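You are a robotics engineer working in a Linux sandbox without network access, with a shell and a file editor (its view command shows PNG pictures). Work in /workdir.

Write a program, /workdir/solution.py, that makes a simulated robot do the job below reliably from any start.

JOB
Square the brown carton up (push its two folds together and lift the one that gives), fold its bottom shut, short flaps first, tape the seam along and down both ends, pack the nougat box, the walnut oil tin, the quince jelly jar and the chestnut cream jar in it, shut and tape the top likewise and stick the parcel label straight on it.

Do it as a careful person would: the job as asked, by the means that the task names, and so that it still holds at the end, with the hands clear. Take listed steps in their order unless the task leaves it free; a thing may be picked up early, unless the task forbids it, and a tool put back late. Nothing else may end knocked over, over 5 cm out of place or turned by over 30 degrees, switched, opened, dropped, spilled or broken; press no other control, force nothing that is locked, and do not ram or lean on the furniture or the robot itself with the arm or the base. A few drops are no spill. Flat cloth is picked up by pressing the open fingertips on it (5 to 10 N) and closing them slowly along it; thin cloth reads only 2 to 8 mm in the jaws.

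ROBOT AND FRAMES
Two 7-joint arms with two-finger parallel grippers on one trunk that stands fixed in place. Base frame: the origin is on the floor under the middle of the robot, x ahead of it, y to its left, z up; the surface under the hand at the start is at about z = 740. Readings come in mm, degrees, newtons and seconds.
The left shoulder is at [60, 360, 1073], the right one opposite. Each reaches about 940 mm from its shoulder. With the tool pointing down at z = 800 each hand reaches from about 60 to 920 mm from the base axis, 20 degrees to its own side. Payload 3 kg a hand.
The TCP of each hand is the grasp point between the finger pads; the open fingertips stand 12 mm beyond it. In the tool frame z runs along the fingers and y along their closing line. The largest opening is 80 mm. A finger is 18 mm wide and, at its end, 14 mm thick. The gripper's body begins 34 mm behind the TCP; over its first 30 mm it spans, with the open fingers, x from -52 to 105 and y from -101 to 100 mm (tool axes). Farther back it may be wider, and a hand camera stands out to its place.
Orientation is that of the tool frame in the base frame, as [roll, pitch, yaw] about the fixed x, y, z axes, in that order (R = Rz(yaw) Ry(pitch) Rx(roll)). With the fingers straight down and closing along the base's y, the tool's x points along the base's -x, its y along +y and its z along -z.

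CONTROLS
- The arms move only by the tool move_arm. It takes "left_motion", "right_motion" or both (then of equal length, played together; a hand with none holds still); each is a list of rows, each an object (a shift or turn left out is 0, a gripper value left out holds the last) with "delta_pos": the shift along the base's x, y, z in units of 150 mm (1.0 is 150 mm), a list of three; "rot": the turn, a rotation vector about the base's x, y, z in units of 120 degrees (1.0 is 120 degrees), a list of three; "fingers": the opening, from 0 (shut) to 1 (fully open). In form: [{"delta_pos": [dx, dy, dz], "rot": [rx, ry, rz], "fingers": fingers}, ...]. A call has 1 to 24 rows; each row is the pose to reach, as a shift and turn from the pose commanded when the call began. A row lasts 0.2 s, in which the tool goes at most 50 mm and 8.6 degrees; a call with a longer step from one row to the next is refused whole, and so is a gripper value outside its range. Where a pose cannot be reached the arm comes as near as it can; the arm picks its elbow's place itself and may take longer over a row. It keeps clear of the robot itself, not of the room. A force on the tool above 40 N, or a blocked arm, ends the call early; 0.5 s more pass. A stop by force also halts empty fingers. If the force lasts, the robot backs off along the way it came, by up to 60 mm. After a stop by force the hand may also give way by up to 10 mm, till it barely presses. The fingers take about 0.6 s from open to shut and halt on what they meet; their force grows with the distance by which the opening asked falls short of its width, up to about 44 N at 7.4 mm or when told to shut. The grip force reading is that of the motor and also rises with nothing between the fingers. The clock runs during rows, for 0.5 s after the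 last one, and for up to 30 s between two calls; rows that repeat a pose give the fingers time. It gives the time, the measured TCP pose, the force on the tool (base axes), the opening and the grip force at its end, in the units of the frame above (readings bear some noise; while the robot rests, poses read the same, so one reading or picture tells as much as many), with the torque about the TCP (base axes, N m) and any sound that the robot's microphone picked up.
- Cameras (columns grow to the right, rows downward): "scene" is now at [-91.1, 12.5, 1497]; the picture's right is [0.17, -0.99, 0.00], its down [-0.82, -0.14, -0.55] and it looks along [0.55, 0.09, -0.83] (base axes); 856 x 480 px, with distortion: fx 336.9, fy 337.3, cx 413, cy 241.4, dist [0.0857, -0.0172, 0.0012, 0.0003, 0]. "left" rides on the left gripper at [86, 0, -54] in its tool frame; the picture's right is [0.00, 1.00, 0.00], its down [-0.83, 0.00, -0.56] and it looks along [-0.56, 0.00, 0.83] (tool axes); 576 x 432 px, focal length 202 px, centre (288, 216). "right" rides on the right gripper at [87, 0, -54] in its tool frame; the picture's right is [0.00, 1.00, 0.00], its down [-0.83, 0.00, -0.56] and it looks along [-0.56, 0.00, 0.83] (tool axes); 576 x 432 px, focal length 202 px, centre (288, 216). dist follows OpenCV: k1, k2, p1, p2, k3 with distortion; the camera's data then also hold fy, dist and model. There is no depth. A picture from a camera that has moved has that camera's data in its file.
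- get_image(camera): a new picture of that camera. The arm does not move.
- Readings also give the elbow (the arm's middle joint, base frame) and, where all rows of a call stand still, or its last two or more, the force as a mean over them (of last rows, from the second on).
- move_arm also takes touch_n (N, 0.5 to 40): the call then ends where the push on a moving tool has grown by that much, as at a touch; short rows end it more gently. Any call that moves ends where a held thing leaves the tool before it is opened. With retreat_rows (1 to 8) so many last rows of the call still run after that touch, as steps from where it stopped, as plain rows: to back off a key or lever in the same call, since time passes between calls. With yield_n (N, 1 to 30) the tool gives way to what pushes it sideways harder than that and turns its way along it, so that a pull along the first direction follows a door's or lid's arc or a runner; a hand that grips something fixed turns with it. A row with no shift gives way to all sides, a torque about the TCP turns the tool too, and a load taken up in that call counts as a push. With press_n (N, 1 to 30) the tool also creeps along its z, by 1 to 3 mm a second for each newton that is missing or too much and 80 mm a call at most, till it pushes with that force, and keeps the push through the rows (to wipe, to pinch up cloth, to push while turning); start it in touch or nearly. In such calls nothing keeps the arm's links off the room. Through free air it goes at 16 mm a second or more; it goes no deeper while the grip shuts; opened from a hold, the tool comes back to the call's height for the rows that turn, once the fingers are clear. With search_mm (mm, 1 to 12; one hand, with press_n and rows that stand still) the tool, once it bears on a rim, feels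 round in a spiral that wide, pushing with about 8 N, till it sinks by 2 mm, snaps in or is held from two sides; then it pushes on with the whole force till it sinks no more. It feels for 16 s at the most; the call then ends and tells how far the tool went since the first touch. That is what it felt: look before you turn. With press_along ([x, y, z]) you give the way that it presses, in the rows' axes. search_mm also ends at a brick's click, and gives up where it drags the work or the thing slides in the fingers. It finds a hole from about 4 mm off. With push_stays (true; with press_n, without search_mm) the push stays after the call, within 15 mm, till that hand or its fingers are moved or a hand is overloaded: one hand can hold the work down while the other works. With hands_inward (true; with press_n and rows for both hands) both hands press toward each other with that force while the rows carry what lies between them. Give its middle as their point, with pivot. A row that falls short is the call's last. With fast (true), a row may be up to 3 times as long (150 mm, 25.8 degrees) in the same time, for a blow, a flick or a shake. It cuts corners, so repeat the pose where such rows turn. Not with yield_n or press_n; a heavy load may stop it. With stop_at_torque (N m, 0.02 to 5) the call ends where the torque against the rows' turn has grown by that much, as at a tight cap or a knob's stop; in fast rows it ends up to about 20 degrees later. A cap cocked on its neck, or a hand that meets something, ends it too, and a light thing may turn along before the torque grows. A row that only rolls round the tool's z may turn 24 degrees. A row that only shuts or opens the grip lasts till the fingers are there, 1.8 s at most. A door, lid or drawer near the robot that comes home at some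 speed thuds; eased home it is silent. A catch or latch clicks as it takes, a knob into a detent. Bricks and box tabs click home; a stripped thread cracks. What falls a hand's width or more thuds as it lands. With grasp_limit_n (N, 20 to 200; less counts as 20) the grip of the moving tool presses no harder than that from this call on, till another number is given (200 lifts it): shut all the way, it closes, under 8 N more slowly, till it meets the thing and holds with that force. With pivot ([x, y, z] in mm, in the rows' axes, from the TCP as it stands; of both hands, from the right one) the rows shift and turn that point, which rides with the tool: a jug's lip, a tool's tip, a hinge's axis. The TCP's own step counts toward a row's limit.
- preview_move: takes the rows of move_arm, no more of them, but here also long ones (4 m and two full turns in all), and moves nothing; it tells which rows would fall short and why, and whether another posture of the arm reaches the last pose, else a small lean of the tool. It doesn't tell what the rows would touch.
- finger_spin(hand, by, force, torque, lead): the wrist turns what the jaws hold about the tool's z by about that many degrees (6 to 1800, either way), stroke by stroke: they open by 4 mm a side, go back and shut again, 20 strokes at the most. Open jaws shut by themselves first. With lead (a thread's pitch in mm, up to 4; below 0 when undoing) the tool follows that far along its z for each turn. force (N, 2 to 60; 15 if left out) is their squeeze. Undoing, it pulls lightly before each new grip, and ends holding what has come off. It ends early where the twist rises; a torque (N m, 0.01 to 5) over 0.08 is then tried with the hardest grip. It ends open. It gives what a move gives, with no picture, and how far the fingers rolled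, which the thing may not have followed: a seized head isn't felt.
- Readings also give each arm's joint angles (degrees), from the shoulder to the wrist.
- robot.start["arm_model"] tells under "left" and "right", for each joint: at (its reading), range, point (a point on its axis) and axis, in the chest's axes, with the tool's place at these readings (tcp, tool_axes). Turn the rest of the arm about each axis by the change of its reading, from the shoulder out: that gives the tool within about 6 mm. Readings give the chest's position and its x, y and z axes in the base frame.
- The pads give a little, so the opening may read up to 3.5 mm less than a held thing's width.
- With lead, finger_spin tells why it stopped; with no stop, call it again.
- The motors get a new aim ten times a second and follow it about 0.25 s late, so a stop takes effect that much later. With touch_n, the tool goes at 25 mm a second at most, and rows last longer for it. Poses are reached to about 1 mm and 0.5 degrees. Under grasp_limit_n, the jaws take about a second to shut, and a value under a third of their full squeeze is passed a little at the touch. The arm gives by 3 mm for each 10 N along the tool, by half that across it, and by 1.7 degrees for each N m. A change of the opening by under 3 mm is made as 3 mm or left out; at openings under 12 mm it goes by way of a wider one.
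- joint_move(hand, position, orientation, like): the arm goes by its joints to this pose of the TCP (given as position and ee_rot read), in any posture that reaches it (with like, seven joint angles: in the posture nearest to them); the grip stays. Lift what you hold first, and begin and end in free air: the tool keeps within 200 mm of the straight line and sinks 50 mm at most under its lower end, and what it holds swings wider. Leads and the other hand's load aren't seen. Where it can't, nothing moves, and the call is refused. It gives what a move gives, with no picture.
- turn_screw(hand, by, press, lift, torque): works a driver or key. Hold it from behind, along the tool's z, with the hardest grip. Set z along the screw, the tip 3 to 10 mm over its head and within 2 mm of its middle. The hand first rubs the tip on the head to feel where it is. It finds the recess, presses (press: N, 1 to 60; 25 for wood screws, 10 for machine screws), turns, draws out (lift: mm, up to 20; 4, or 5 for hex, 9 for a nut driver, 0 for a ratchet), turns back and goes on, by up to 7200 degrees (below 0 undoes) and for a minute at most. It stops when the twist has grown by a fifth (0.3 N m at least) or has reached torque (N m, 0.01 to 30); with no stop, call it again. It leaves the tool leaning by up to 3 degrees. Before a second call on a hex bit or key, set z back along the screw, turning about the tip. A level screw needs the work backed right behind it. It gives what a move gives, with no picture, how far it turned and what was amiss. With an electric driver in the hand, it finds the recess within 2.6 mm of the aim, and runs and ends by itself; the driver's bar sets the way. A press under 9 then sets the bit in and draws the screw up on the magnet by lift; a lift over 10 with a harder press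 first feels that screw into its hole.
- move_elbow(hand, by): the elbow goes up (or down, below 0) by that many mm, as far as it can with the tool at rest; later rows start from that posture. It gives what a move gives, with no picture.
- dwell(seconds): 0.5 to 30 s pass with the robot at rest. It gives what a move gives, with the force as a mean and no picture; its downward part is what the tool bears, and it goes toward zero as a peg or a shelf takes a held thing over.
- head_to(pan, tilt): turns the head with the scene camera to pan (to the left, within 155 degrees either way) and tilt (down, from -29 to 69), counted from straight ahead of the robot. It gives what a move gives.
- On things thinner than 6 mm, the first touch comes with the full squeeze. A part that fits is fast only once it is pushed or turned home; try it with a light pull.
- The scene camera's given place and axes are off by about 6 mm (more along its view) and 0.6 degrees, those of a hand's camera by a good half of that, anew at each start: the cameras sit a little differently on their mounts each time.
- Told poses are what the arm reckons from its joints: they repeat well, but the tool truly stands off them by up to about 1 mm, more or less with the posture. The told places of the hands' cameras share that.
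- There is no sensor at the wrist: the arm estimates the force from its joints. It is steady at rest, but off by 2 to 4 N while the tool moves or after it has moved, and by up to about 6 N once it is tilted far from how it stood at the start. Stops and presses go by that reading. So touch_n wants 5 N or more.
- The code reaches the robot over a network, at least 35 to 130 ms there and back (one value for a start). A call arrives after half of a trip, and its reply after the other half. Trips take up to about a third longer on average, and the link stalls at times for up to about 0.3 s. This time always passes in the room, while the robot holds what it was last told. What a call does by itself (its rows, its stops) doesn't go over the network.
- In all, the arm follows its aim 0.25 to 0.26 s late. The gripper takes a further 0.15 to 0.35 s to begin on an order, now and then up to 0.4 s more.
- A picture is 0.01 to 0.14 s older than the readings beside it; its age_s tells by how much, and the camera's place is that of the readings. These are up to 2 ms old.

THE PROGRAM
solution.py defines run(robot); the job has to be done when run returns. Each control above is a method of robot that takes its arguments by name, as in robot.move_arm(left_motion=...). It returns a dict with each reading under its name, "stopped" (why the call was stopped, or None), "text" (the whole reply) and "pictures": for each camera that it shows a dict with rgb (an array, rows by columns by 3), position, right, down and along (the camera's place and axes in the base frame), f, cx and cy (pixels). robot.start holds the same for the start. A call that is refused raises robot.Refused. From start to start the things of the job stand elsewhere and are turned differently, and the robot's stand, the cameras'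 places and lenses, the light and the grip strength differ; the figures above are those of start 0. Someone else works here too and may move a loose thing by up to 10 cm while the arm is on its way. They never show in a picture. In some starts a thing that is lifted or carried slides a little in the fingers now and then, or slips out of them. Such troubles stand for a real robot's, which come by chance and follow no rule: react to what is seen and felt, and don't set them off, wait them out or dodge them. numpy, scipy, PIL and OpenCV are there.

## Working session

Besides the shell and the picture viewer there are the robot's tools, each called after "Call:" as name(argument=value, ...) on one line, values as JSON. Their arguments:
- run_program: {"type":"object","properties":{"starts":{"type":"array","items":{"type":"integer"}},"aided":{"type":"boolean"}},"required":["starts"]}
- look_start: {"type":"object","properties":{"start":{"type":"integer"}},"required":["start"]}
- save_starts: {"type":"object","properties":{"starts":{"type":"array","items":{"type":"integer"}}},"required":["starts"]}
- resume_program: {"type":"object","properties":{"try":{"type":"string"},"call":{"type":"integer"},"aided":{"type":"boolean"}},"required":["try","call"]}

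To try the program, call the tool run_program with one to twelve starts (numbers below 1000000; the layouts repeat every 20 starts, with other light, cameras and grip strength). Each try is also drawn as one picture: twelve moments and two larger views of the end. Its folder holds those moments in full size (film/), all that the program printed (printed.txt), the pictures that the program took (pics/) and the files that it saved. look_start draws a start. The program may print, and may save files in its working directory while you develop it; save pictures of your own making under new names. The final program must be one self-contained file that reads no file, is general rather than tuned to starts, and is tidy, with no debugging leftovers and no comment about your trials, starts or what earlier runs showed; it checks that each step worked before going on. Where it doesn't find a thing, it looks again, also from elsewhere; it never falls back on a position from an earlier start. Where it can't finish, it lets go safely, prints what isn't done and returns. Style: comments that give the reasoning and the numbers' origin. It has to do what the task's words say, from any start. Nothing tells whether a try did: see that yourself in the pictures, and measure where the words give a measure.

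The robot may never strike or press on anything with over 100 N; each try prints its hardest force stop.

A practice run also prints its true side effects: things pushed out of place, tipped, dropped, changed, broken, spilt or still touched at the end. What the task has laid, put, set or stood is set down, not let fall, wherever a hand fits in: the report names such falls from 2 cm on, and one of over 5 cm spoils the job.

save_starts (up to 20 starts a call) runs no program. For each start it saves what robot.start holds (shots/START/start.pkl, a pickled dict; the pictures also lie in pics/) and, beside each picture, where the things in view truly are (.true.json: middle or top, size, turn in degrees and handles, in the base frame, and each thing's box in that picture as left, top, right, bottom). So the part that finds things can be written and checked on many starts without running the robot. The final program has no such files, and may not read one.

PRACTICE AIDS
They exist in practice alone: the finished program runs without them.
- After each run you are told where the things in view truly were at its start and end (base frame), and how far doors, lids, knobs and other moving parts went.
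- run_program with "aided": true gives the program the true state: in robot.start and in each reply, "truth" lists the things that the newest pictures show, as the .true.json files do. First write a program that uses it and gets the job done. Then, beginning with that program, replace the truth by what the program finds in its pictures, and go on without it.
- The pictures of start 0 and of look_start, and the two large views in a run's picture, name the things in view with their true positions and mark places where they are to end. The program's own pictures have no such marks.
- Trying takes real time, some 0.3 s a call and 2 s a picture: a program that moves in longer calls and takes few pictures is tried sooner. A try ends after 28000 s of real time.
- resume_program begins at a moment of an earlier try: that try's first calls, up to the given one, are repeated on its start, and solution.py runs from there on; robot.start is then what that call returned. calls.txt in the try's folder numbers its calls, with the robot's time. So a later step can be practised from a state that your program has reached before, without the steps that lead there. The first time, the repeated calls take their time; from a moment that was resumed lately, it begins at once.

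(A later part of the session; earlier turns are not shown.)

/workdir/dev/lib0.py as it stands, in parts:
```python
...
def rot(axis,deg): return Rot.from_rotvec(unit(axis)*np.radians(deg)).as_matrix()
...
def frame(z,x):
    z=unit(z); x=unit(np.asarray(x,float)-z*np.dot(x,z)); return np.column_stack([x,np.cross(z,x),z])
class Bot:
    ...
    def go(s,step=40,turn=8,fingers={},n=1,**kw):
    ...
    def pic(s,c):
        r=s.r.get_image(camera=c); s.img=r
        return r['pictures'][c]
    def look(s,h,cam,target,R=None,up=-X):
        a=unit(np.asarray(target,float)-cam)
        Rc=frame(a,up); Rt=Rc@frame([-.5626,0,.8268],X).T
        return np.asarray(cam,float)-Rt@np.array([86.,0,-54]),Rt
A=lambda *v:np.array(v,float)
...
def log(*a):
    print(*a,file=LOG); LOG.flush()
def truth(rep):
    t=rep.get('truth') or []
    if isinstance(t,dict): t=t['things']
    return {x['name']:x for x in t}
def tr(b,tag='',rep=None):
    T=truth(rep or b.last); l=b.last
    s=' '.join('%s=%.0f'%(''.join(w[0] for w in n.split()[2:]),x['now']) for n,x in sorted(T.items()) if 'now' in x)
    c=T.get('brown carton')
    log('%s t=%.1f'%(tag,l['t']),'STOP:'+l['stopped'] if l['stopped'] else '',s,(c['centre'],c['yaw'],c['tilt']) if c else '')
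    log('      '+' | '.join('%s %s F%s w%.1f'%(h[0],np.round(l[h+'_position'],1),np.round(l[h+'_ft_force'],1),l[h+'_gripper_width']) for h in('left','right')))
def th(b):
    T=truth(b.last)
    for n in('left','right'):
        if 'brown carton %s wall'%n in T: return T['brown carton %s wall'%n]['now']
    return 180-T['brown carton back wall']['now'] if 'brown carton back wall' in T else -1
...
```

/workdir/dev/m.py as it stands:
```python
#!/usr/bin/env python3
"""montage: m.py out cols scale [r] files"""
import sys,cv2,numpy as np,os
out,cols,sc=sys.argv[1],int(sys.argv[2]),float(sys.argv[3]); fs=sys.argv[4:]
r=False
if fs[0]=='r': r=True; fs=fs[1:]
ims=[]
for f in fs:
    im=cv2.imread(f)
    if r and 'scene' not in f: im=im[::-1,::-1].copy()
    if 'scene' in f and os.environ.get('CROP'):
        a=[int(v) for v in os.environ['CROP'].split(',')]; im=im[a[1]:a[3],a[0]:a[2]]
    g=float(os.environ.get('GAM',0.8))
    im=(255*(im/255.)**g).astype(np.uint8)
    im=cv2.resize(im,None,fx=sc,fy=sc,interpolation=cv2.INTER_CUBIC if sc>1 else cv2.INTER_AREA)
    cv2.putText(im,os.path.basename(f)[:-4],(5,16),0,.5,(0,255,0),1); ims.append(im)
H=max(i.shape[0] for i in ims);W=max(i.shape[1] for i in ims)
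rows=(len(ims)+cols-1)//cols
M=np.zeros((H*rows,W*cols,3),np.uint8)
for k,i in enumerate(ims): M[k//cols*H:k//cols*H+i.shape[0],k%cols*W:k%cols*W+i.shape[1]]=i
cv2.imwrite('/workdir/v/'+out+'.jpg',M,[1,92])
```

Call:
resume_program(try="007_start6", call=18, aided=true)

```text
start 6: the program ran to its end; ended at 87 s after 32 calls; force stops 0; side effects: none; picture: runs/015_start6/film.png
truly, at the start (base frame, mm): brown carton middle [485.0, -125.0, 742.0], turned -90.0 degrees; nougat box middle [549.0, 222.0, 757.0], turned -14.0 degrees; brown carton inside top [440.0, -125.0, 818.0], turned -90.0 degrees; walnut oil tin middle [487.0, 105.0, 773.0], turned -118.0 degrees; quince jelly jar middle [373.0, 29.0, 771.0], turned -16.0 degrees; chestnut cream jar middle [436.0, 193.0, 771.0], turned 61.0 degrees; parcel label middle [593.0, 110.0, 815.0], turned -90.0 degrees; brown carton back top flap middle [574.0, -275.0, 751.0], turned to 0.0 degrees (shut 90.0, open 0.0); brown carton back wall middle [485.0, -275.0, 751.0], turned to 178.0 degrees (shut 90.0, open 0.0); label feeder middle [631.0, 110.0, 777.0], turned -90.0 degrees; leaflet middle [834.0, -200.0, 873.0], turned -90.0 degrees; brown carton front top flap middle [574.0, -125.0, 742.0], turned to 0.0 degrees (shut 90.0, open 0.0); brown carton left top flap middle [570.0, -90.0, 748.0], turned to 0.0 degrees (shut 90.0, open 0.0); brown carton back bottom flap middle [396.0, -275.0, 751.0], turned to 0.0 degrees (shut 90.0, open 0.0); brown carton left wall middle [485.0, -90.0, 748.0], turned to 2.0 degrees (shut 90.0, open 0.0); red tape gun middle [514.0, -526.0, 769.0], turned 10.0 degrees
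truly, at the end (base frame, mm): brown carton middle [480.0, -146.0, 742.0], turned -91.0 degrees; nougat box middle [549.0, 222.0, 757.0], turned -14.0 degrees; brown carton inside top [435.0, -145.0, 818.0], turned -91.0 degrees; walnut oil tin middle [487.0, 105.0, 773.0], turned -118.0 degrees; quince jelly jar middle [373.0, 29.0, 771.0], turned -16.0 degrees; chestnut cream jar middle [436.0, 193.0, 771.0], turned 61.0 degrees; parcel label middle [593.0, 110.0, 815.0], turned -90.0 degrees; brown carton left wall middle [480.0, -104.0, 776.0], turned to 23.6 degrees (shut 90.0, open 0.0); brown carton left bottom flap middle [395.0, -103.0, 775.0], turned to 0.2 degrees (shut 90.0, open 0.0); brown carton left top flap middle [565.0, -105.0, 775.0], turned to 0.2 degrees (shut 90.0, open 0.0); brown carton back wall middle [478.0, -283.0, 806.0], turned to 156.4 degrees (shut 90.0, open 0.0); brown carton right wall middle [478.0, -325.0, 772.0], turned to 23.6 degrees (shut 90.0, open 0.0); brown carton back top flap middle [567.0, -284.0, 806.0], turned to 0.0 degrees (shut 90.0, open 0.0); brown carton back bottom flap middle [389.0, -282.0, 806.0], turned to 0.0 degrees (shut 90.0, open 0.0); brown carton right top flap middle [563.0, -326.0, 772.0], turned to 0.6 degrees (shut 90.0, open 0.0); brown carton right bottom flap middle [393.0, -324.0, 772.0], turned to 0.8 degrees (shut 90.0, open 0.0)
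truly, parts that move: brown carton back top flap turns from 90 (shut) to 0 (open) degrees: 0 at the start, 0 to 0 on the way, 0 at the end; brown carton back wall turns from 90 (shut) to 0 (open) degrees: 178 at the start, 99.6 to 178 on the way, 156.4 at the end; brown carton front top flap turns from 90 (shut) to 0 (open) degrees: 0 at the start, 0 to 0.3 on the way, 0.3 at the end; brown carton left top flap turns from 90 (shut) to 0 (open) degrees: 0 at the start, 0 to 0.2 on the way, 0.2 at the end; brown carton back bottom flap turns from 90 (shut) to 0 (open) degrees: 0 at the start, 0 to 0 on the way, 0 at the end; brown carton left wall turns from 90 (shut) to 0 (open) degrees: 2 at the start, 2 to 80.4 on the way, 23.6 at the end; brown carton front bottom flap turns from 90 (shut) to 0 (open) degrees: 0 at the start, 0 to 0.1 on the way, 0.1 at the end; brown carton left bottom flap turns from 90 (shut) to 0 (open) degrees: 0 at the start, 0 to 0.2 on the way, 0.2 at the end
```

```bash
cd /workdir; dev/lg s | cut -c1-200
```

```text
runs/015_start6
push 2.5 t=37.0  bw=178 lw=2 ([485.0, -221.0, 742.0], -89.0, 0)
      l [ 486.  -102.8  752.7] F[-1.5 30.2  6.3] w0.0 | r [ 489.7 -489.7  755.8] F[ -1.1 -29.1   0.7] w0.0
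arc 6 6.2 t=38.2  bw=174 lw=6 ([485.0, -221.0, 742.0], -89.0, 0)
      l [ 486.  -102.7  752.7] F[-1.8 30.7  6.5] w0.0 | r [ 489.3 -489.1  765.5] F[  1.3 -27.7   2.8] w0.0
arc 10 10.8 t=39.4  bw=169 lw=11 ([485.0, -221.0, 742.0], -89.0, 0)
      l [ 484.5 -102.7  752.6] F[ 0.2 23.3  5.5] w0.0 | r [ 489.6 -487.8  775.3] F[ -1.3 -22.8   3.4] w0.0
arc 14 14.6 t=40.6  bw=166 lw=15 ([485.0, -222.0, 742.0], -89.0, 0)
      l [ 484.  -102.6  752.6] F[ 1.1 14.8  3.7] w0.0 | r [ 489.4 -486.3  784.8] F[  1.5 -14.6   3.1] w0.0
arc 20 20.8 t=42.0  bw=159 lw=21 ([485.0, -222.0, 742.0], -89.0, 0)
      l [ 483.1 -102.6  752.7] F[1.2 9.4 3.7] w0.0 | r [ 489.8 -482.3  800.4] F[-0.1 -8.5  2.1] w0.0
arc 30 30.6 t=44.0  bw=149 lw=31 ([485.0, -223.0, 742.0], -89.0, 0)
      l [ 482.4 -102.6  752.7] F[0.3 6.1 1.9] w0.0 | r [ 489.2 -472.1  823.2] F[ 0.1 -4.6  2.2] w0.0
arc 40 39.5 t=46.0  bw=140 lw=40 ([485.0, -221.0, 744.0], -89.0, 0)
      l [ 482.5 -100.1  753.5] F[-0.1  5.  -2.9] w0.0 | r [ 489.  -457.8  845.6] F[ 0.6 -2.8  1.6] w0.0
arc 50 50.1 t=48.0  bw=130 lw=50 ([484.0, -221.0, 745.0], -89.0, 1)
      l [481.9 -98.8 754.5] F[-1.5  1.4 -0.7] w0.0 | r [ 488.5 -438.7  864.9] F[ 0.3 -2.5  0.7] w0.0
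arc 60 61.4 t=50.0  bw=119 lw=61 ([484.0, -222.0, 746.0], -89.0, 1)
      l [481.9 -98.8 755.5] F[-2.1  3.  -1.7] w0.0 | r [ 487.9 -416.2  882.4] F[ 0.8 -2.5  0.7] w0.0
arc 70 71.7 t=52.0  bw=108 lw=72 ([484.0, -221.0, 747.0], -89.0, 2)
      l [482.  -97.1 755.4] F[ 3.3  2.4 -2.3] w0.0 | r [ 487.9 -390.9  894.3] F[-0.8 -2.   2.1] w0.0
arc 78 80.4 t=53.8  bw=100 lw=80 ([485.0, -221.0, 747.0], -89.0, 2)
      l [482.3 -97.  755.3] F[ 0.5  3.3 -1.3] w0.0 | r [ 487.4 -369.5  900.1] F[-0.1 -2.3  0.5] w0.0
left off 75.7 t=55.3  bw=104 lw=76 rw=76 ([484.0, -206.0, 754.0], -89.0, 4)
      l [481.9 -82.1 765.1] F[-1.6  1.8 -1.3] w0.0 | r [ 487.4 -369.6  900. ] F[-0.2 -2.3  0.4] w0.0
arc 85 23.6 t=58.7  bw=156 lw=24 rw=24 ([480.0, -146.0, 742.0], -91.0, 0)
      l [479.9   2.8 955.7] F[-0.3  1.  -2.3] w0.0 | r [ 487.2 -350.8  902.2] F[-0.9  1.1  1.5] w0.0
arc 92 23.6 t=60.3  bw=156 lw=24 rw=24 ([480.0, -146.0, 742.0], -91.0, 0)
      l [479.9   2.8 955.7] F[-0.1  0.9 -2.9] w0.0 | r [ 486.5 -333.4  903.3] F[-1.  -0.4  0.8] w0.0
arc 100 23.6 t=62.1  bw=156 lw=24 rw=24 ([480.0, -146.0, 742.0], -91.0, 0)
      l [479.9   2.9 955.7] F[-0.1  0.9 -3.1] w0.0 | r [ 486.5 -312.3  901.1] F[0.4 0.4 1. ] w0.0
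arc 108 23.6 t=63.9  bw=156 lw=24 rw=24 ([480.0, -146.0, 742.0], -91.0, 0)
      l [479.9   2.9 955.7] F[-0.4  0.9 -2.5] w0.0 | r [ 486.3 -292.2  897.1] F[-0.5  1.1  1.3] w0.0
arc 115 23.6 t=65.5  bw=156 lw=24 rw=24 ([480.0, -146.0, 742.0], -91.0, 0)
      l [479.8   2.9 955.7] F[-0.6  0.1 -3.4] w0.0 | r [ 485.4 -275.1  890.7] F[-0.5  0.6  0.6] w0.0
arc 122 23.6 t=67.1  bw=156 lw=24 rw=24 ([480.0, -146.0, 742.0], -91.0, 0)
      l [479.9   2.9 955.6] F[-0.4  0.4 -2.9] w0.0 | r [ 485.1 -259.1  882.5] F[-2.2  0.8  1.1] w0.0
back 110 23.6 t=69.2  bw=156 lw=24 ([480.0, -146.0, 742.0], -91.0, 0)
      l [479.9   2.9 955.7] F[ 1.3  0.6 -2.7] w0.0 | r [ 485.3 -287.2  897. ] F[ 0.5 -0.3  1.7] w0.0
back 100 23.6 t=71.0  bw=156 lw=24 ([480.0, -146.0, 742.0], -91.0, 0)
      l [479.9   2.9 955.7] F[ 0.8  0.9 -2.5] w0.0 | r [ 486.6 -312.2  903.2] F[-1.4  0.6 -0.3] w0.0
back 90 23.6 t=72.8  bw=156 lw=24 ([480.0, -146.0, 742.0], -91.0, 0)
      l [479.9   2.9 955.6] F[ 2.1  1.5 -2.3] w0.0 | r [ 486.4 -338.2  905. ] F[-2.4  1.  -0.6] w0.0
back 80 23.6 t=74.6  bw=156 lw=24 ([480.0, -146.0, 742.0], -91.0, 0)
      l [479.9   2.9 955.7] F[ 1.9  1.4 -2.5] w0.0 | r [ 486.5 -363.6  902.4] F[-1.2  1.7  0.5] w0.0
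off 23.6 t=75.8  bw=156 lw=24 ([480.0, -146.0, 742.0], -91.0, 0)
      l [479.9   2.8 955.6] F[ 0.4  0.6 -2. ] w0.0 | r [ 487.2 -404.5 1000.5] F[-0.7  0.8  0.1] w0.0
dwell 23.6 t=86.4  bw=156 lw=24 ([480.0, -146.0, 742.0], -91.0, 0)
      l [479.9   2.8 955.7] F[ 0.4  0.7 -2. ] w0.0 | r [ 487.3 -404.1 1000.2] F[-0.4  0.8  0.2] w0.0
50 86.7 s get_image
```

```bash
cd /workdir; cat runs/015_start6/calls.txt | sed -n 28,40p; cat > dev/e10.py <<'E'
def run(robot):
    b=Bot(robot)
    c=A(484,-222,742);u=rot(Z,-89)@X
    def pose(p,out,lean,zt):
        R=rot(np.cross(Z,out),lean)@frame(-Z,out)
        return p-R@A(-9,0,zt),R
    B=c+110*u; B[2]=743.5
    L=c-110*u; L[2]=740
    I=np.interp
    def right(t,k=None,rad=None):
        a=np.radians(t); d=u*np.cos(a)+Z*np.sin(a); n=u*np.sin(a)-Z*np.cos(a)
        if k is None: k=I(t,[6,10,14,20,30,40],[11,8,5,3,1,0])
        if rad is None: rad=I(t,[70,84,100,125],[0,6,6,5])
        return pose(B+d*(150-rad)+3.5*n-u*k,u,-I(t,[40,75],[0,35]),I(t,[2,6],[8,7]))
    def left(t,k=None):
        if k is None: k=I(t,[6,10,14,20,30,50],[11,8,5,3,1,-1])
        lean=I(t,[30,70],[0,29])
        return pose(L+u*k+Z*(1+18*np.sin(np.radians(lean))),-u,lean,12)
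    up=lambda P,d:(P[0]+d,P[1])
    b.go(left=up(left(2,-15),Z*100),right=up(right(2,-15),Z*100),fingers={'left':0,'right':0})
    b.go(left=left(2,-15),right=right(2,-15),step=15)
    b.go(left=left(2),right=right(2),step=3)
    for t in (6,10,14,20,30,40,50,60,70,78,84):
        b.go(left=left(t),right=right(t),step=4,turn=3)
        if t>=70: tr(b,'arc %d %.1f'%(t,th(b)))
    b.go(left=up(left(78),-u*15),step=5);tr(b,'left off %.1f'%th(b))
    b.go(left=up(left(78),-u*40+Z*5),step=10);tr(b,'left off %.1f'%th(b))
    b.go(left=up(left(78),-u*150+Z*200))
    for t in (92,100,108,115,122,130):
        b.go(right=right(t),step=4);tr(b,'arc %d %.1f'%(t,th(b)))
    b.pic('scene')
    for t in (120,110,100,90,80,70,60):
        b.go(right=right(t,0,0),step=5);tr(b,'back %d %.1f'%(t,th(b)))
    b.go(right=up(right(60),u*40+Z*100));tr(b,'off %.1f'%th(b))
    b.last=robot.dwell(seconds=10);tr(b,'dwell %.1f'%th(b))
    b.pic('scene')
E
dev/mk dev/lib0.py dev/e10.py
```

```text
28 48.0 s move_arm
29 50.0 s move_arm
30 52.0 s move_arm
31 53.8 s move_arm
32 53.9 s get_image
33 55.3 s move_arm
34 57.1 s move_arm
35 58.7 s move_arm
36 60.3 s move_arm
37 62.1 s move_arm
38 63.9 s move_arm
39 65.5 s move_arm
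40 67.1 s move_arm
```

Call:
resume_program(try="007_start6", call=18, aided=true)

```text
start 6: the program ran to its end; ended at 95 s after 34 calls; force stops 0; side effects: none; picture: runs/016_start6/film.png
truly, at the start (base frame, mm): brown carton middle [485.0, -125.0, 742.0], turned -90.0 degrees; nougat box middle [549.0, 222.0, 757.0], turned -14.0 degrees; brown carton inside top [440.0, -125.0, 818.0], turned -90.0 degrees; walnut oil tin middle [487.0, 105.0, 773.0], turned -118.0 degrees; quince jelly jar middle [373.0, 29.0, 771.0], turned -16.0 degrees; chestnut cream jar middle [436.0, 193.0, 771.0], turned 61.0 degrees; parcel label middle [593.0, 110.0, 815.0], turned -90.0 degrees; brown carton back top flap middle [574.0, -275.0, 751.0], turned to 0.0 degrees (shut 90.0, open 0.0); brown carton back wall middle [485.0, -275.0, 751.0], turned to 178.0 degrees (shut 90.0, open 0.0); label feeder middle [631.0, 110.0, 777.0], turned -90.0 degrees; leaflet middle [834.0, -200.0, 873.0], turned -90.0 degrees; brown carton front top flap middle [574.0, -125.0, 742.0], turned to 0.0 degrees (shut 90.0, open 0.0); brown carton left top flap middle [570.0, -90.0, 748.0], turned to 0.0 degrees (shut 90.0, open 0.0); brown carton back bottom flap middle [396.0, -275.0, 751.0], turned to 0.0 degrees (shut 90.0, open 0.0); brown carton left wall middle [485.0, -90.0, 748.0], turned to 2.0 degrees (shut 90.0, open 0.0); red tape gun middle [514.0, -526.0, 769.0], turned 10.0 degrees
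truly, at the end (base frame, mm): brown carton middle [484.0, -163.0, 742.0], turned -89.0 degrees; nougat box middle [549.0, 222.0, 757.0], turned -14.0 degrees; brown carton inside top [439.0, -164.0, 818.0], turned -89.0 degrees; walnut oil tin middle [490.0, 114.0, 773.0], turned -113.0 degrees; quince jelly jar middle [373.0, 29.0, 771.0], turned -16.0 degrees; chestnut cream jar middle [436.0, 193.0, 771.0], turned 61.0 degrees; parcel label middle [593.0, 110.0, 815.0], turned -90.0 degrees; brown carton back wall middle [487.0, -286.0, 831.0], turned to 145.4 degrees (shut 90.0, open 0.0); brown carton right wall middle [488.0, -336.0, 785.0], turned to 34.6 degrees (shut 90.0, open 0.0); brown carton left wall middle [483.0, -113.0, 788.0], turned to 34.6 degrees (shut 90.0, open 0.0); brown carton back bottom flap middle [398.0, -288.0, 831.0], turned to 0.0 degrees (shut 90.0, open 0.0); label feeder middle [631.0, 110.0, 777.0], turned -90.0 degrees; brown carton back top flap middle [576.0, -284.0, 831.0], turned to 0.0 degrees (shut 90.0, open 0.0); brown carton right bottom flap middle [403.0, -338.0, 785.0], turned to -0.0 degrees (shut 90.0, open 0.0); brown carton right top flap middle [573.0, -333.0, 785.0], turned to -0.0 degrees (shut 90.0, open 0.0); brown carton left top flap middle [568.0, -111.0, 788.0], turned to 0.0 degrees (shut 90.0, open 0.0)
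truly, parts that move: brown carton back top flap turns from 90 (shut) to 0 (open) degrees: 0 at the start, 0 to 0 on the way, 0 at the end; brown carton back wall turns from 90 (shut) to 0 (open) degrees: 178 at the start, 93.8 to 178 on the way, 145.4 at the end; brown carton front top flap turns from 90 (shut) to 0 (open) degrees: 0 at the start, 0 to 0.1 on the way, 0.1 at the end; brown carton left top flap turns from 90 (shut) to 0 (open) degrees: 0 at the start, 0 to 0 on the way, 0 at the end; brown carton back bottom flap turns from 90 (shut) to 0 (open) degrees: 0 at the start, 0 to 0 on the way, 0 at the end; brown carton left wall turns from 90 (shut) to 0 (open) degrees: 2 at the start, 2 to 86.2 on the way, 34.6 at the end; brown carton front bottom flap turns from 90 (shut) to 0 (open) degrees: 0 at the start, 0 to 0 on the way, 0 at the end; brown carton left bottom flap turns from 90 (shut) to 0 (open) degrees: 0 at the start, 0 to 0 on the way, 0 at the end
```

```bash
cd /workdir; dev/lg s | cut -c1-200
```

```text
runs/016_start6
arc 70 71.6 t=52.5  bw=108 lw=72 ([484.0, -221.0, 747.0], -89.0, 2)
      l [481.6 -97.  755.2] F[-1.3  1.1 -1.7] w0.0 | r [ 487.8 -390.   894.7] F[-1.2 -3.2  1.1] w0.0
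arc 78 80.6 t=54.4  bw=99 lw=81 ([485.0, -220.0, 746.0], -89.0, 2)
      l [481.8 -96.9 755.5] F[-1.4  1.3 -1.8] w0.0 | r [ 487.5 -368.   899.6] F[-3.  -3.3  6. ] w0.0
arc 84 86.2 t=55.8  bw=94 lw=86 ([486.0, -221.0, 747.0], -89.0, 3)
      l [482.6 -93.8 755.8] F[-1.3 12.3 -0.8] w0.0 | r [ 487.3 -354.6  902.4] F[-3.4 -9.8 12.8] w0.0
left off 84.7 t=57.0  bw=95 lw=85 ([485.0, -221.0, 742.0], -89.0, 0)
      l [482.1 -82.4 756. ] F[-0.7  1.3  1.2] w0.0 | r [ 487.4 -352.   902.5] F[-3.5 -3.2 12.6] w0.0
left off 84.7 t=58.2  bw=95 lw=85 ([485.0, -221.0, 742.0], -89.0, 0)
      l [481.6 -57.4 761.5] F[ 2.  -0.1 -0.9] w0.0 | r [ 487.5 -352.   902.4] F[-2.9 -3.1 12.3] w0.0
arc 92 34.6 t=61.8  bw=145 lw=35 ([484.0, -163.0, 742.0], -89.0, 0)
      l [479.5  53.2 956. ] F[-1.   1.1 -2.1] w0.0 | r [ 486.8 -332.3  899. ] F[ 0.4 -0.1  1.5] w0.0
arc 100 34.6 t=63.7  bw=145 lw=35 ([484.0, -163.0, 742.0], -89.0, 0)
      l [479.4  53.2 956.1] F[-1.1  1.2 -2. ] w0.0 | r [ 486.5 -312.4  897.4] F[-0.4 -0.3  0.7] w0.0
arc 108 34.6 t=65.5  bw=145 lw=35 ([484.0, -163.0, 742.0], -89.0, 0)
      l [479.4  53.3 956.1] F[-1.1  1.2 -2. ] w0.0 | r [ 485.8 -293.1  893.6] F[-0.8  0.   0.3] w0.0
arc 115 34.6 t=67.1  bw=145 lw=35 ([484.0, -163.0, 742.0], -89.0, 0)
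      l [479.4  53.3 956.1] F[-0.3  1.5 -1.7] w0.0 | r [ 485.8 -276.3  887.4] F[-1.6 -0.1  0.6] w0.0
arc 122 34.6 t=68.7  bw=145 lw=35 ([484.0, -163.0, 742.0], -89.0, 0)
      l [479.4  53.2 956.1] F[ 0.4  1.2 -2. ] w0.0 | r [ 485.2 -259.9  879.9] F[-1.7 -1.1  0.7] w0.0
arc 130 34.6 t=70.5  bw=145 lw=35 ([484.0, -163.0, 742.0], -89.0, 0)
      l [479.4  53.2 956.1] F[ 0.3  1.1 -1.9] w0.0 | r [ 484.5 -243.6  868.2] F[-0.7 -0.9  0. ] w0.0
back 120 34.6 t=72.4  bw=145 lw=35 ([484.0, -163.0, 742.0], -89.0, 0)
      l [479.4  53.2 956.1] F[ 0.4  1.1 -2. ] w0.0 | r [ 485.2 -261.7  886.7] F[-1.6  1.   0.4] w0.0
back 110 34.6 t=74.2  bw=145 lw=35 ([484.0, -163.0, 742.0], -89.0, 0)
      l [479.4  53.2 956.1] F[ 0.4  1.  -1.9] w0.0 | r [ 485.4 -286.4  896.7] F[-1.4  1.7  1.2] w0.0
back 100 34.6 t=76.0  bw=145 lw=35 ([484.0, -163.0, 742.0], -89.0, 0)
      l [479.5  53.3 956. ] F[ 0.9  0.9 -1.3] w0.0 | r [ 486.2 -311.4  903.7] F[-0.5  1.1  0.1] w0.0
back 90 34.6 t=77.8  bw=145 lw=35 ([484.0, -163.0, 742.0], -89.0, 0)
      l [479.5  53.2 956. ] F[ 1.5  0.6 -1.1] w0.0 | r [ 486.9 -337.3  905.1] F[-1.3  1.3 -0.8] w0.0
back 80 34.6 t=79.6  bw=145 lw=35 ([484.0, -163.0, 742.0], -89.0, 0)
      l [479.4  53.3 956.1] F[ 1.4  0.7 -1.1] w0.0 | r [ 487.  -363.   902.6] F[-0.3  0.3  1.7] w0.0
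back 70 34.6 t=81.4  bw=145 lw=35 ([484.0, -163.0, 742.0], -89.0, 0)
      l [479.5  53.2 956. ] F[ 1.5  0.6 -1.1] w0.0 | r [ 487.6 -389.4  894.6] F[-1.7 -0.9  0.2] w0.0
back 60 34.6 t=83.2  bw=145 lw=35 ([484.0, -163.0, 742.0], -89.0, 0)
      l [479.5  53.3 956. ] F[1.2 1.4 0.5] w0.0 | r [ 487.7 -414.9  881.7] F[-1.4  0.2  0.2] w0.0
off 34.6 t=84.4  bw=145 lw=35 ([484.0, -163.0, 742.0], -89.0, 0)
      l [479.5  53.1 956. ] F[1.3 2.2 0.3] w0.0 | r [ 488.7 -454.9  981.8] F[-0.7 -0.4  1.6] w0.0
dwell 34.6 t=95.0  bw=145 lw=35 ([484.0, -163.0, 742.0], -89.0, 0)
      l [479.4  53.3 956.1] F[1.2 2.2 0.2] w0.0 | r [ 488.7 -454.9  981.7] F[-0.6 -0.2  2.1] w0.0
52 95.1 s get_image
```

```bash
cd /workdir; sed -n 30,38p runs/016_start6/calls.txt; python3 - <<'E'
s=open('dev/e10.py').read()
i=s.index("    b.go(left=up(left(2,-15)")
s=s[:i]+'''    b.cmd['right']=right(84); b.cmd['left']=up(left(78),-u*40+Z*5)
    b.go(left=up(left(78),-u*40+Z*200))
    tr(b,'start %.1f'%th(b))
    for t in (85,86,87,88,90,92,95,100,110,120,130):
        b.go(right=right(t),step=1.5);tr(b,'arc %d %.1f'%(t,th(b)))
        if th(b)<60: return
    for t in (120,110,100,90,80,70,60):
        b.go(right=right(t,0,3),step=3);tr(b,'back %d %.1f'%(t,th(b)))
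'''
open('dev/e10b.py','w').write(s)
E
dev/mk dev/lib0.py dev/e10b.py
```

```text
30 52.5 s move_arm
31 54.4 s move_arm
32 55.8 s move_arm
33 57.0 s move_arm
34 58.2 s move_arm
35 60.0 s move_arm
36 61.8 s move_arm
37 63.7 s move_arm
38 65.5 s move_arm
```

Call:
resume_program(try="016_start6", call=34, aided=true)

```text
start 6: the program ran to its end; ended at 65 s after 6 calls; force stops 0; side effects: none; picture: runs/017_start6/film.png
truly, at the start (base frame, mm): brown carton middle [485.0, -125.0, 742.0], turned -90.0 degrees; nougat box middle [549.0, 222.0, 757.0], turned -14.0 degrees; brown carton inside top [440.0, -125.0, 818.0], turned -90.0 degrees; walnut oil tin middle [487.0, 105.0, 773.0], turned -118.0 degrees; quince jelly jar middle [373.0, 29.0, 771.0], turned -16.0 degrees; chestnut cream jar middle [436.0, 193.0, 771.0], turned 61.0 degrees; parcel label middle [593.0, 110.0, 815.0], turned -90.0 degrees; brown carton back top flap middle [574.0, -275.0, 751.0], turned to 0.0 degrees (shut 90.0, open 0.0); brown carton back wall middle [485.0, -275.0, 751.0], turned to 178.0 degrees (shut 90.0, open 0.0); label feeder middle [631.0, 110.0, 777.0], turned -90.0 degrees; leaflet middle [834.0, -200.0, 873.0], turned -90.0 degrees; brown carton front top flap middle [574.0, -125.0, 742.0], turned to 0.0 degrees (shut 90.0, open 0.0); brown carton left top flap middle [570.0, -90.0, 748.0], turned to 0.0 degrees (shut 90.0, open 0.0); brown carton back bottom flap middle [396.0, -275.0, 751.0], turned to 0.0 degrees (shut 90.0, open 0.0); brown carton left wall middle [485.0, -90.0, 748.0], turned to 2.0 degrees (shut 90.0, open 0.0); red tape gun middle [514.0, -526.0, 769.0], turned 10.0 degrees
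truly, at the end (base frame, mm): brown carton middle [484.0, -155.0, 742.0], turned -89.0 degrees; nougat box middle [549.0, 222.0, 757.0], turned -14.0 degrees; brown carton inside top [440.0, -155.0, 818.0], turned -89.0 degrees; walnut oil tin middle [487.0, 105.0, 773.0], turned -118.0 degrees; quince jelly jar middle [373.0, 29.0, 771.0], turned -16.0 degrees; chestnut cream jar middle [436.0, 193.0, 771.0], turned 61.0 degrees; parcel label middle [593.0, 110.0, 815.0], turned -90.0 degrees; brown carton back wall middle [486.0, -267.0, 846.0], turned to 138.2 degrees (shut 90.0, open 0.0); brown carton right wall middle [487.0, -322.0, 792.0], turned to 41.8 degrees (shut 90.0, open 0.0); brown carton back bottom flap middle [397.0, -268.0, 846.0], turned to 0.0 degrees (shut 90.0, open 0.0); brown carton back top flap middle [575.0, -265.0, 846.0], turned to 0.0 degrees (shut 90.0, open 0.0); brown carton right bottom flap middle [402.0, -323.0, 792.0], turned to -0.0 degrees (shut 90.0, open 0.0); brown carton right top flap middle [572.0, -321.0, 792.0], turned to -0.0 degrees (shut 90.0, open 0.0); brown carton left wall middle [484.0, -99.0, 795.0], turned to 41.8 degrees (shut 90.0, open 0.0); brown carton left bottom flap middle [399.0, -101.0, 795.0], turned to 0.0 degrees (shut 90.0, open 0.0); brown carton left top flap middle [569.0, -98.0, 795.0], turned to 0.0 degrees (shut 90.0, open 0.0)
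truly, parts that move: brown carton back top flap turns from 90 (shut) to 0 (open) degrees: 0 at the start, 0 to 0 on the way, 0 at the end; brown carton back wall turns from 90 (shut) to 0 (open) degrees: 178 at the start, 91.6 to 178 on the way, 138.2 at the end; brown carton front top flap turns from 90 (shut) to 0 (open) degrees: 0 at the start, 0 to 0.1 on the way, 0.1 at the end; brown carton left top flap turns from 90 (shut) to 0 (open) degrees: 0 at the start, 0 to 0 on the way, 0 at the end; brown carton back bottom flap turns from 90 (shut) to 0 (open) degrees: 0 at the start, 0 to 0 on the way, 0 at the end; brown carton left wall turns from 90 (shut) to 0 (open) degrees: 2 at the start, 2 to 88.4 on the way, 41.8 at the end; brown carton front bottom flap turns from 90 (shut) to 0 (open) degrees: 0 at the start, 0 to 0 on the way, 0 at the end; brown carton left bottom flap turns from 90 (shut) to 0 (open) degrees: 0 at the start, 0 to 0 on the way, 0 at the end
```

```bash
cd /workdir; dev/lg s | cut -c1-200 | sed -E 's/ +l \[.*\| r/    r/'
```

```text
runs/017_start6
start 84.7 t=59.8  bw=95 lw=85 ([485.0, -221.0, 742.0], -89.0, 0)
    r [ 487.7 -352.   902.4] F[-2.3 -3.6 12.3] w0.0
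arc 85 85.6 t=60.8  bw=94 lw=86 ([485.0, -221.0, 742.0], -89.0, 0)
    r [ 487.9 -349.5  902.7] F[-1.5 -3.7 11.7] w0.0
arc 86 86.6 t=61.8  bw=93 lw=87 ([485.0, -221.0, 742.0], -89.0, 0)
    r [ 487.8 -347.   902.8] F[-0.2 -2.8 11.2] w0.0
arc 87 87.6 t=62.8  bw=92 lw=88 ([485.0, -221.0, 742.0], -89.0, 0)
    r [ 487.7 -344.3  903.2] F[-0.9 -2.4 11.6] w0.0
arc 88 88.4 t=63.8  bw=92 lw=88 ([485.0, -221.0, 742.0], -89.0, 0)
    r [ 487.6 -342.   903. ] F[-0.5 -2.  11.5] w0.0
arc 90 44.2 t=65.2  bw=136 lw=44 ([484.0, -155.0, 742.0], -89.0, 0)
    r [ 486.4 -337.1  899. ] F[-1.1 -0.7  1.9] w0.0
40 65.2 s move_arm
```

```bash
cd /workdir; grep -A1 -E "^(press|drag)" runs/007_start6/log.txt | sed -E 's/ [a-z]{3}=-?[0-9]+//g' | cut -c1-200; python3 - <<'E'
s=open('dev/e10.py').read()
i=s.index("    b.go(left=up(left(2,-15)")
s=s[:i]+'''    b.cmd['right']=right(84); b.cmd['left']=up(left(78),-u*40+Z*5)
    b.go(left=up(left(78),-u*40+Z*200))
    b.go(left=b.look('left',A(270,-230,900),A(400,-300,860),up=-Z))
    tr(b,'start %.1f'%th(b))
    for t in (86,88,88.5,89,89.5,90,90.5,91,92,95,100,110,120,130):
        b.go(right=right(t),step=1.5);tr(b,'arc %.1f %.1f'%(t,th(b)));b.pic('left')
        if th(b)<60: return
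'''
open('dev/e10b.py','w').write(s)
E
dev/mk dev/lib0.py dev/e10b.py
```

```text
press t=24.2  bw=178 lw=2 rw=2 ([485.0, -125.0, 742.0], -90.0, 0)
      l [ 527.9  240.5 1096.2] F[-0.5  0.3 -0.3] w80.0 | r [ 484.9 -200.8  764.7] F[-1.8 -0.6  5.8] w79.6
drag t=27.1  bw=178 lw=2 rw=2 ([484.0, -222.0, 742.0], -89.0, 0)
      l [ 527.9  240.7 1096.1] F[-0.8  0.3 -0.1] w80.0 | r [ 484.8 -310.8  765. ] F[-0.8  3.8  7.6] w79.4
```

Call:
resume_program(try="016_start6", call=34, aided=true)

```text
start 6: the program ran to its end; ended at 64 s after 4 calls; force stops 0; side effects: none; picture: runs/018_start6/film.png
truly, at the start (base frame, mm): brown carton middle [485.0, -125.0, 742.0], turned -90.0 degrees; nougat box middle [549.0, 222.0, 757.0], turned -14.0 degrees; brown carton inside top [440.0, -125.0, 818.0], turned -90.0 degrees; walnut oil tin middle [487.0, 105.0, 773.0], turned -118.0 degrees; quince jelly jar middle [373.0, 29.0, 771.0], turned -16.0 degrees; chestnut cream jar middle [436.0, 193.0, 771.0], turned 61.0 degrees; parcel label middle [593.0, 110.0, 815.0], turned -90.0 degrees; brown carton back top flap middle [574.0, -275.0, 751.0], turned to 0.0 degrees (shut 90.0, open 0.0); brown carton back wall middle [485.0, -275.0, 751.0], turned to 178.0 degrees (shut 90.0, open 0.0); label feeder middle [631.0, 110.0, 777.0], turned -90.0 degrees; leaflet middle [834.0, -200.0, 873.0], turned -90.0 degrees; brown carton front top flap middle [574.0, -125.0, 742.0], turned to 0.0 degrees (shut 90.0, open 0.0); brown carton left top flap middle [570.0, -90.0, 748.0], turned to 0.0 degrees (shut 90.0, open 0.0); brown carton back bottom flap middle [396.0, -275.0, 751.0], turned to 0.0 degrees (shut 90.0, open 0.0); brown carton left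 wall middle [485.0, -90.0, 748.0], turned to 2.0 degrees (shut 90.0, open 0.0); red tape gun middle [514.0, -526.0, 769.0], turned 10.0 degrees
truly, at the end (base frame, mm): brown carton middle [484.0, -163.0, 742.0], turned -89.0 degrees; nougat box middle [549.0, 222.0, 757.0], turned -14.0 degrees; brown carton inside top [439.0, -164.0, 818.0], turned -89.0 degrees; walnut oil tin middle [487.0, 105.0, 773.0], turned -118.0 degrees; quince jelly jar middle [373.0, 29.0, 771.0], turned -16.0 degrees; chestnut cream jar middle [436.0, 193.0, 771.0], turned 61.0 degrees; brown carton back wall middle [486.0, -285.0, 832.0], turned to 144.9 degrees (shut 90.0, open 0.0); brown carton right wall middle [487.0, -335.0, 785.0], turned to 35.1 degrees (shut 90.0, open 0.0); brown carton back bottom flap middle [397.0, -287.0, 832.0], turned to 0.0 degrees (shut 90.0, open 0.0); brown carton back top flap middle [575.0, -284.0, 832.0], turned to 0.0 degrees (shut 90.0, open 0.0); brown carton right bottom flap middle [402.0, -337.0, 785.0], turned to -0.0 degrees (shut 90.0, open 0.0); brown carton right top flap middle [572.0, -334.0, 785.0], turned to -0.0 degrees (shut 90.0, open 0.0); brown carton left bottom flap middle [398.0, -115.0, 788.0], turned to 0.0 degrees (shut 90.0, open 0.0); brown carton left wall middle [483.0, -113.0, 788.0], turned to 35.1 degrees (shut 90.0, open 0.0); brown carton front bottom flap middle [395.0, -164.0, 742.0], turned to 0.0 degrees (shut 90.0, open 0.0); brown carton left top flap middle [568.0, -112.0, 788.0], turned to 0.0 degrees (shut 90.0, open 0.0)
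truly, parts that move: brown carton back top flap turns from 90 (shut) to 0 (open) degrees: 0 at the start, 0 to 0 on the way, 0 at the end; brown carton back wall turns from 90 (shut) to 0 (open) degrees: 178 at the start, 95.3 to 178 on the way, 144.9 at the end; brown carton front top flap turns from 90 (shut) to 0 (open) degrees: 0 at the start, 0 to 0.1 on the way, 0.1 at the end; brown carton left top flap turns from 90 (shut) to 0 (open) degrees: 0 at the start, 0 to 0 on the way, 0 at the end; brown carton back bottom flap turns from 90 (shut) to 0 (open) degrees: 0 at the start, 0 to 0 on the way, 0 at the end; brown carton left wall turns from 90 (shut) to 0 (open) degrees: 2 at the start, 2 to 84.7 on the way, 35.1 at the end; brown carton right wall turns from 90 (shut) to 0 (open) degrees: 84.7 at the start, 35.1 to 84.7 on the way, 35.1 at the end; brown carton left bottom flap turns from 90 (shut) to 0 (open) degrees: 0 at the start, 0 to 0 on the way, 0 at the end
```

```bash
cd /workdir; dev/lg s | cut -c1-200 | sed -E 's/ +l \[.*\| r/    r/'; R=$(ls -d runs/*|tail -1); python3 dev/m.py a 3 0.8 r $(ls $R/pics/*_left.png | tail -3)
```

```text
runs/018_start6
SHORT ['left hand out of reach, approached as far as the arm can: row 6 (row 6: the arm would meet the other arm; short by 15.0 mm and 4.0 degrees)']
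start 35.1 t=61.8  bw=145 lw=35 rw=35 ([484.0, -163.0, 742.0], -89.0, 0)
    r [ 487.  -352.3  897.9] F[0.1 0.  1.3] w0.0
arc 86.0 35.1 t=64.1  bw=145 lw=35 rw=35 ([484.0, -163.0, 742.0], -89.0, 0)
    r [ 487.3 -347.4  898.5] F[0.  1.1 0.9] w0.0
38 64.2 s get_image
```

View /workdir/v/a.jpg

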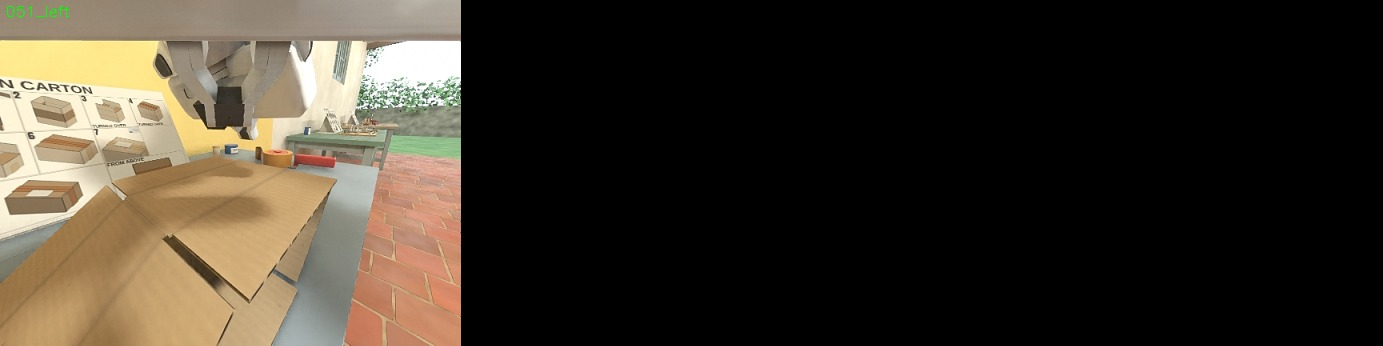

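```bash
cd /workdir; python3 - <<'E'
s=open('dev/e10.py').read()
i=s.index("    b.go(left=up(left(2,-15)")
s=s[:i]+'''    b.cmd['right']=right(84); b.cmd['left']=up(left(78),-u*40+Z*5)
    b.pic('left');b.pic('right');b.pic('scene')
    for k in range(14):
        b.last=robot.dwell(seconds=0.7);T=truth(b.last)
        log(b.last['t'],th(b),T['brown carton']['centre'],T['brown carton back wall']['centre'],b.last['right_position'],b.last['right_ee_rot'],b.last['right_ft_force'],b.last['right_ft_torque'],b.last['right_gripper_width'])
        if th(b)<60: break
    log(b.last['text'][:1500])
'''
open('dev/e10b.py','w').write(s)
E
dev/mk dev/lib0.py dev/e10b.py
```

```text
(no output)
```

Call:
resume_program(try="016_start6", call=34, aided=true)

```text
start 6: the program ran to its end; ended at 77 s after 17 calls; force stops 0; side effects: pc carton right is still touched; picture: runs/019_start6/film.png
truly, at the start (base frame, mm): brown carton middle [485.0, -125.0, 742.0], turned -90.0 degrees; nougat box middle [549.0, 222.0, 757.0], turned -14.0 degrees; brown carton inside top [440.0, -125.0, 818.0], turned -90.0 degrees; walnut oil tin middle [487.0, 105.0, 773.0], turned -118.0 degrees; quince jelly jar middle [373.0, 29.0, 771.0], turned -16.0 degrees; chestnut cream jar middle [436.0, 193.0, 771.0], turned 61.0 degrees; parcel label middle [593.0, 110.0, 815.0], turned -90.0 degrees; brown carton back top flap middle [574.0, -275.0, 751.0], turned to 0.0 degrees (shut 90.0, open 0.0); brown carton back wall middle [485.0, -275.0, 751.0], turned to 178.0 degrees (shut 90.0, open 0.0); label feeder middle [631.0, 110.0, 777.0], turned -90.0 degrees; leaflet middle [834.0, -200.0, 873.0], turned -90.0 degrees; brown carton front top flap middle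 [574.0, -125.0, 742.0], turned to 0.0 degrees (shut 90.0, open 0.0); brown carton left top flap middle [570.0, -90.0, 748.0], turned to 0.0 degrees (shut 90.0, open 0.0); brown carton back bottom flap middle [396.0, -275.0, 751.0], turned to 0.0 degrees (shut 90.0, open 0.0); brown carton left wall middle [485.0, -90.0, 748.0], turned to 2.0 degrees (shut 90.0, open 0.0); red tape gun middle [514.0, -526.0, 769.0], turned 10.0 degrees
truly, at the end (base frame, mm): brown carton middle [486.0, -220.0, 742.0], turned -89.0 degrees; nougat box middle [549.0, 222.0, 757.0], turned -14.0 degrees; quince jelly jar middle [373.0, 29.0, 771.0], turned -16.0 degrees; chestnut cream jar middle [436.0, 193.0, 771.0], turned 61.0 degrees; brown carton left wall middle [483.0, -116.0, 819.0], turned to 84.5 degrees (shut 90.0, open 0.0); brown carton right wall middle [489.0, -339.0, 818.0], turned to 84.5 degrees (shut 90.0, open 0.0); brown carton back wall middle [486.0, -234.0, 895.0], turned to 95.5 degrees (shut 90.0, open 0.0); brown carton left bottom flap middle [398.0, -118.0, 819.0], turned to 0.0 degrees (shut 90.0, open 0.0); brown carton left top flap middle [568.0, -113.0, 819.0], turned to 0.0 degrees (shut 90.0, open 0.0); brown carton right bottom flap middle [404.0, -341.0, 818.0], turned to -0.0 degrees (shut 90.0, open 0.0); brown carton right top flap middle [574.0, -337.0, 818.0], turned to -0.0 degrees (shut 90.0, open 0.0); brown carton back bottom flap middle [397.0, -237.0, 895.0], turned to 0.0 degrees (shut 90.0, open 0.0); brown carton back top flap middle [575.0, -232.0, 895.0], turned to 0.0 degrees (shut 90.0, open 0.0); brown carton front bottom flap middle [397.0, -222.0, 742.0], turned to 0.0 degrees (shut 90.0, open 0.0); brown carton front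 top flap middle [574.0, -218.0, 742.0], turned to 0.1 degrees (shut 90.0, open 0.0); label feeder middle [631.0, 110.0, 777.0], turned -90.0 degrees
truly, parts that move: brown carton back top flap turns from 90 (shut) to 0 (open) degrees: 0 at the start, 0 to 0 on the way, 0 at the end; brown carton back wall turns from 90 (shut) to 0 (open) degrees: 178 at the start, 95.3 to 178 on the way, 95.5 at the end; brown carton front top flap turns from 90 (shut) to 0 (open) degrees: 0 at the start, 0 to 0.1 on the way, 0.1 at the end; brown carton left top flap turns from 90 (shut) to 0 (open) degrees: 0 at the start, 0 to 0 on the way, 0 at the end; brown carton back bottom flap turns from 90 (shut) to 0 (open) degrees: 0 at the start, 0 to 0 on the way, 0 at the end; brown carton left wall turns from 90 (shut) to 0 (open) degrees: 2 at the start, 2 to 84.7 on the way, 84.5 at the end; brown carton right wall turns from 90 (shut) to 0 (open) degrees: 84.7 at the start, 84.5 to 84.7 on the way, 84.5 at the end; brown carton left bottom flap turns from 90 (shut) to 0 (open) degrees: 0 at the start, 0 to 0 on the way, 0 at the end
```

```bash
cd /workdir; dev/lg s | cut -c1-200 | head -16; R=$(ls -d runs/*|tail -1); CROP=380,100,700,340 python3 dev/m.py a 3 1.0 r $(ls $R/pics/*.png | tail -3)
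```

```text
runs/019_start6
59.8 84.7 [485.0, -221.0, 742.0] [486.0, -235.0, 895.0] [487.7, -351.9, 902.4] [-179.8, -35.0, -89.1] [-2.8, -2.8, 12.6] [0.12, -0.08, 0.16] 0.0
61.1 84.7 [485.0, -221.0, 742.0] [486.0, -235.0, 895.0] [487.8, -351.8, 902.4] [-179.8, -35.0, -89.1] [-2.8, -2.7, 12.5] [0.12, -0.08, 0.18] 0.0
62.4 84.7 [485.0, -221.0, 742.0] [486.0, -235.0, 895.0] [487.8, -351.9, 902.4] [-179.8, -35.0, -89.1] [-2.6, -2.7, 12.4] [0.14, -0.09, 0.19] 0.0
63.7 84.7 [485.0, -221.0, 742.0] [486.0, -235.0, 895.0] [487.9, -351.8, 902.4] [-179.8, -35.0, -89.1] [-2.4, -2.6, 12.4] [0.14, -0.1, 0.18] 0.0
65.0 84.7 [485.0, -221.0, 742.0] [486.0, -235.0, 895.0] [487.9, -351.8, 902.4] [-179.8, -35.0, -89.1] [-2.3, -2.7, 12.2] [0.12, -0.1, 0.16] 0.0
66.3 84.6 [485.0, -221.0, 742.0] [486.0, -235.0, 895.0] [488.0, -351.8, 902.4] [-179.8, -35.0, -89.2] [-2.2, -2.7, 12.2] [0.13, -0.1, 0.16] 0.0
67.6 84.6 [486.0, -221.0, 742.0] [486.0, -235.0, 895.0] [488.0, -351.8, 902.4] [-179.7, -35.0, -89.2] [-2.1, -2.7, 12.2] [0.11, -0.09, 0.18] 0.0
68.9 84.6 [486.0, -221.0, 742.0] [486.0, -235.0, 895.0] [488.0, -351.8, 902.4] [-179.7, -35.0, -89.2] [-2.0, -2.7, 12.0] [0.13, -0.12, 0.17] 0.0
70.2 84.6 [486.0, -221.0, 742.0] [486.0, -235.0, 895.0] [488.1, -351.8, 902.4] [-179.7, -35.0, -89.2] [-1.9, -2.6, 11.9] [0.11, -0.11, 0.18] 0.0
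71.5 84.6 [486.0, -220.0, 742.0] [486.0, -235.0, 895.0] [488.1, -351.8, 902.4] [-179.7, -35.0, -89.2] [-1.8, -2.6, 11.9] [0.11, -0.12, 0.16] 0.0
72.8 84.5 [486.0, -220.0, 742.0] [486.0, -234.0, 895.0] [488.1, -351.8, 902.4] [-179.7, -35.0, -89.2] [-1.7, -2.6, 12.0] [0.1, -0.12, 0.18] 0.0
74.1 84.5 [486.0, -220.0, 742.0] [486.0, -235.0, 895.0] [488.1, -351.8, 902.3] [-179.7, -35.0, -89.2] [-1.6, -2.7, 11.9] [0.13, -0.1, 0.19] 0.0
75.4 84.5 [486.0, -220.0, 742.0] [486.0, -234.0, 895.0] [488.1, -351.8, 902.3] [-179.7, -35.0, -89.2] [-1.5, -2.6, 11.7] [0.1, -0.1, 0.16] 0.0
76.7 84.5 [486.0, -220.0, 742.0] [486.0, -234.0, 895.0] [488.3, -351.8, 902.3] [-179.7, -35.0, -89.2] [-1.5, -2.7, 11.8] [0.1, -0.1, 0.16] 0.0
t: 76.7
```

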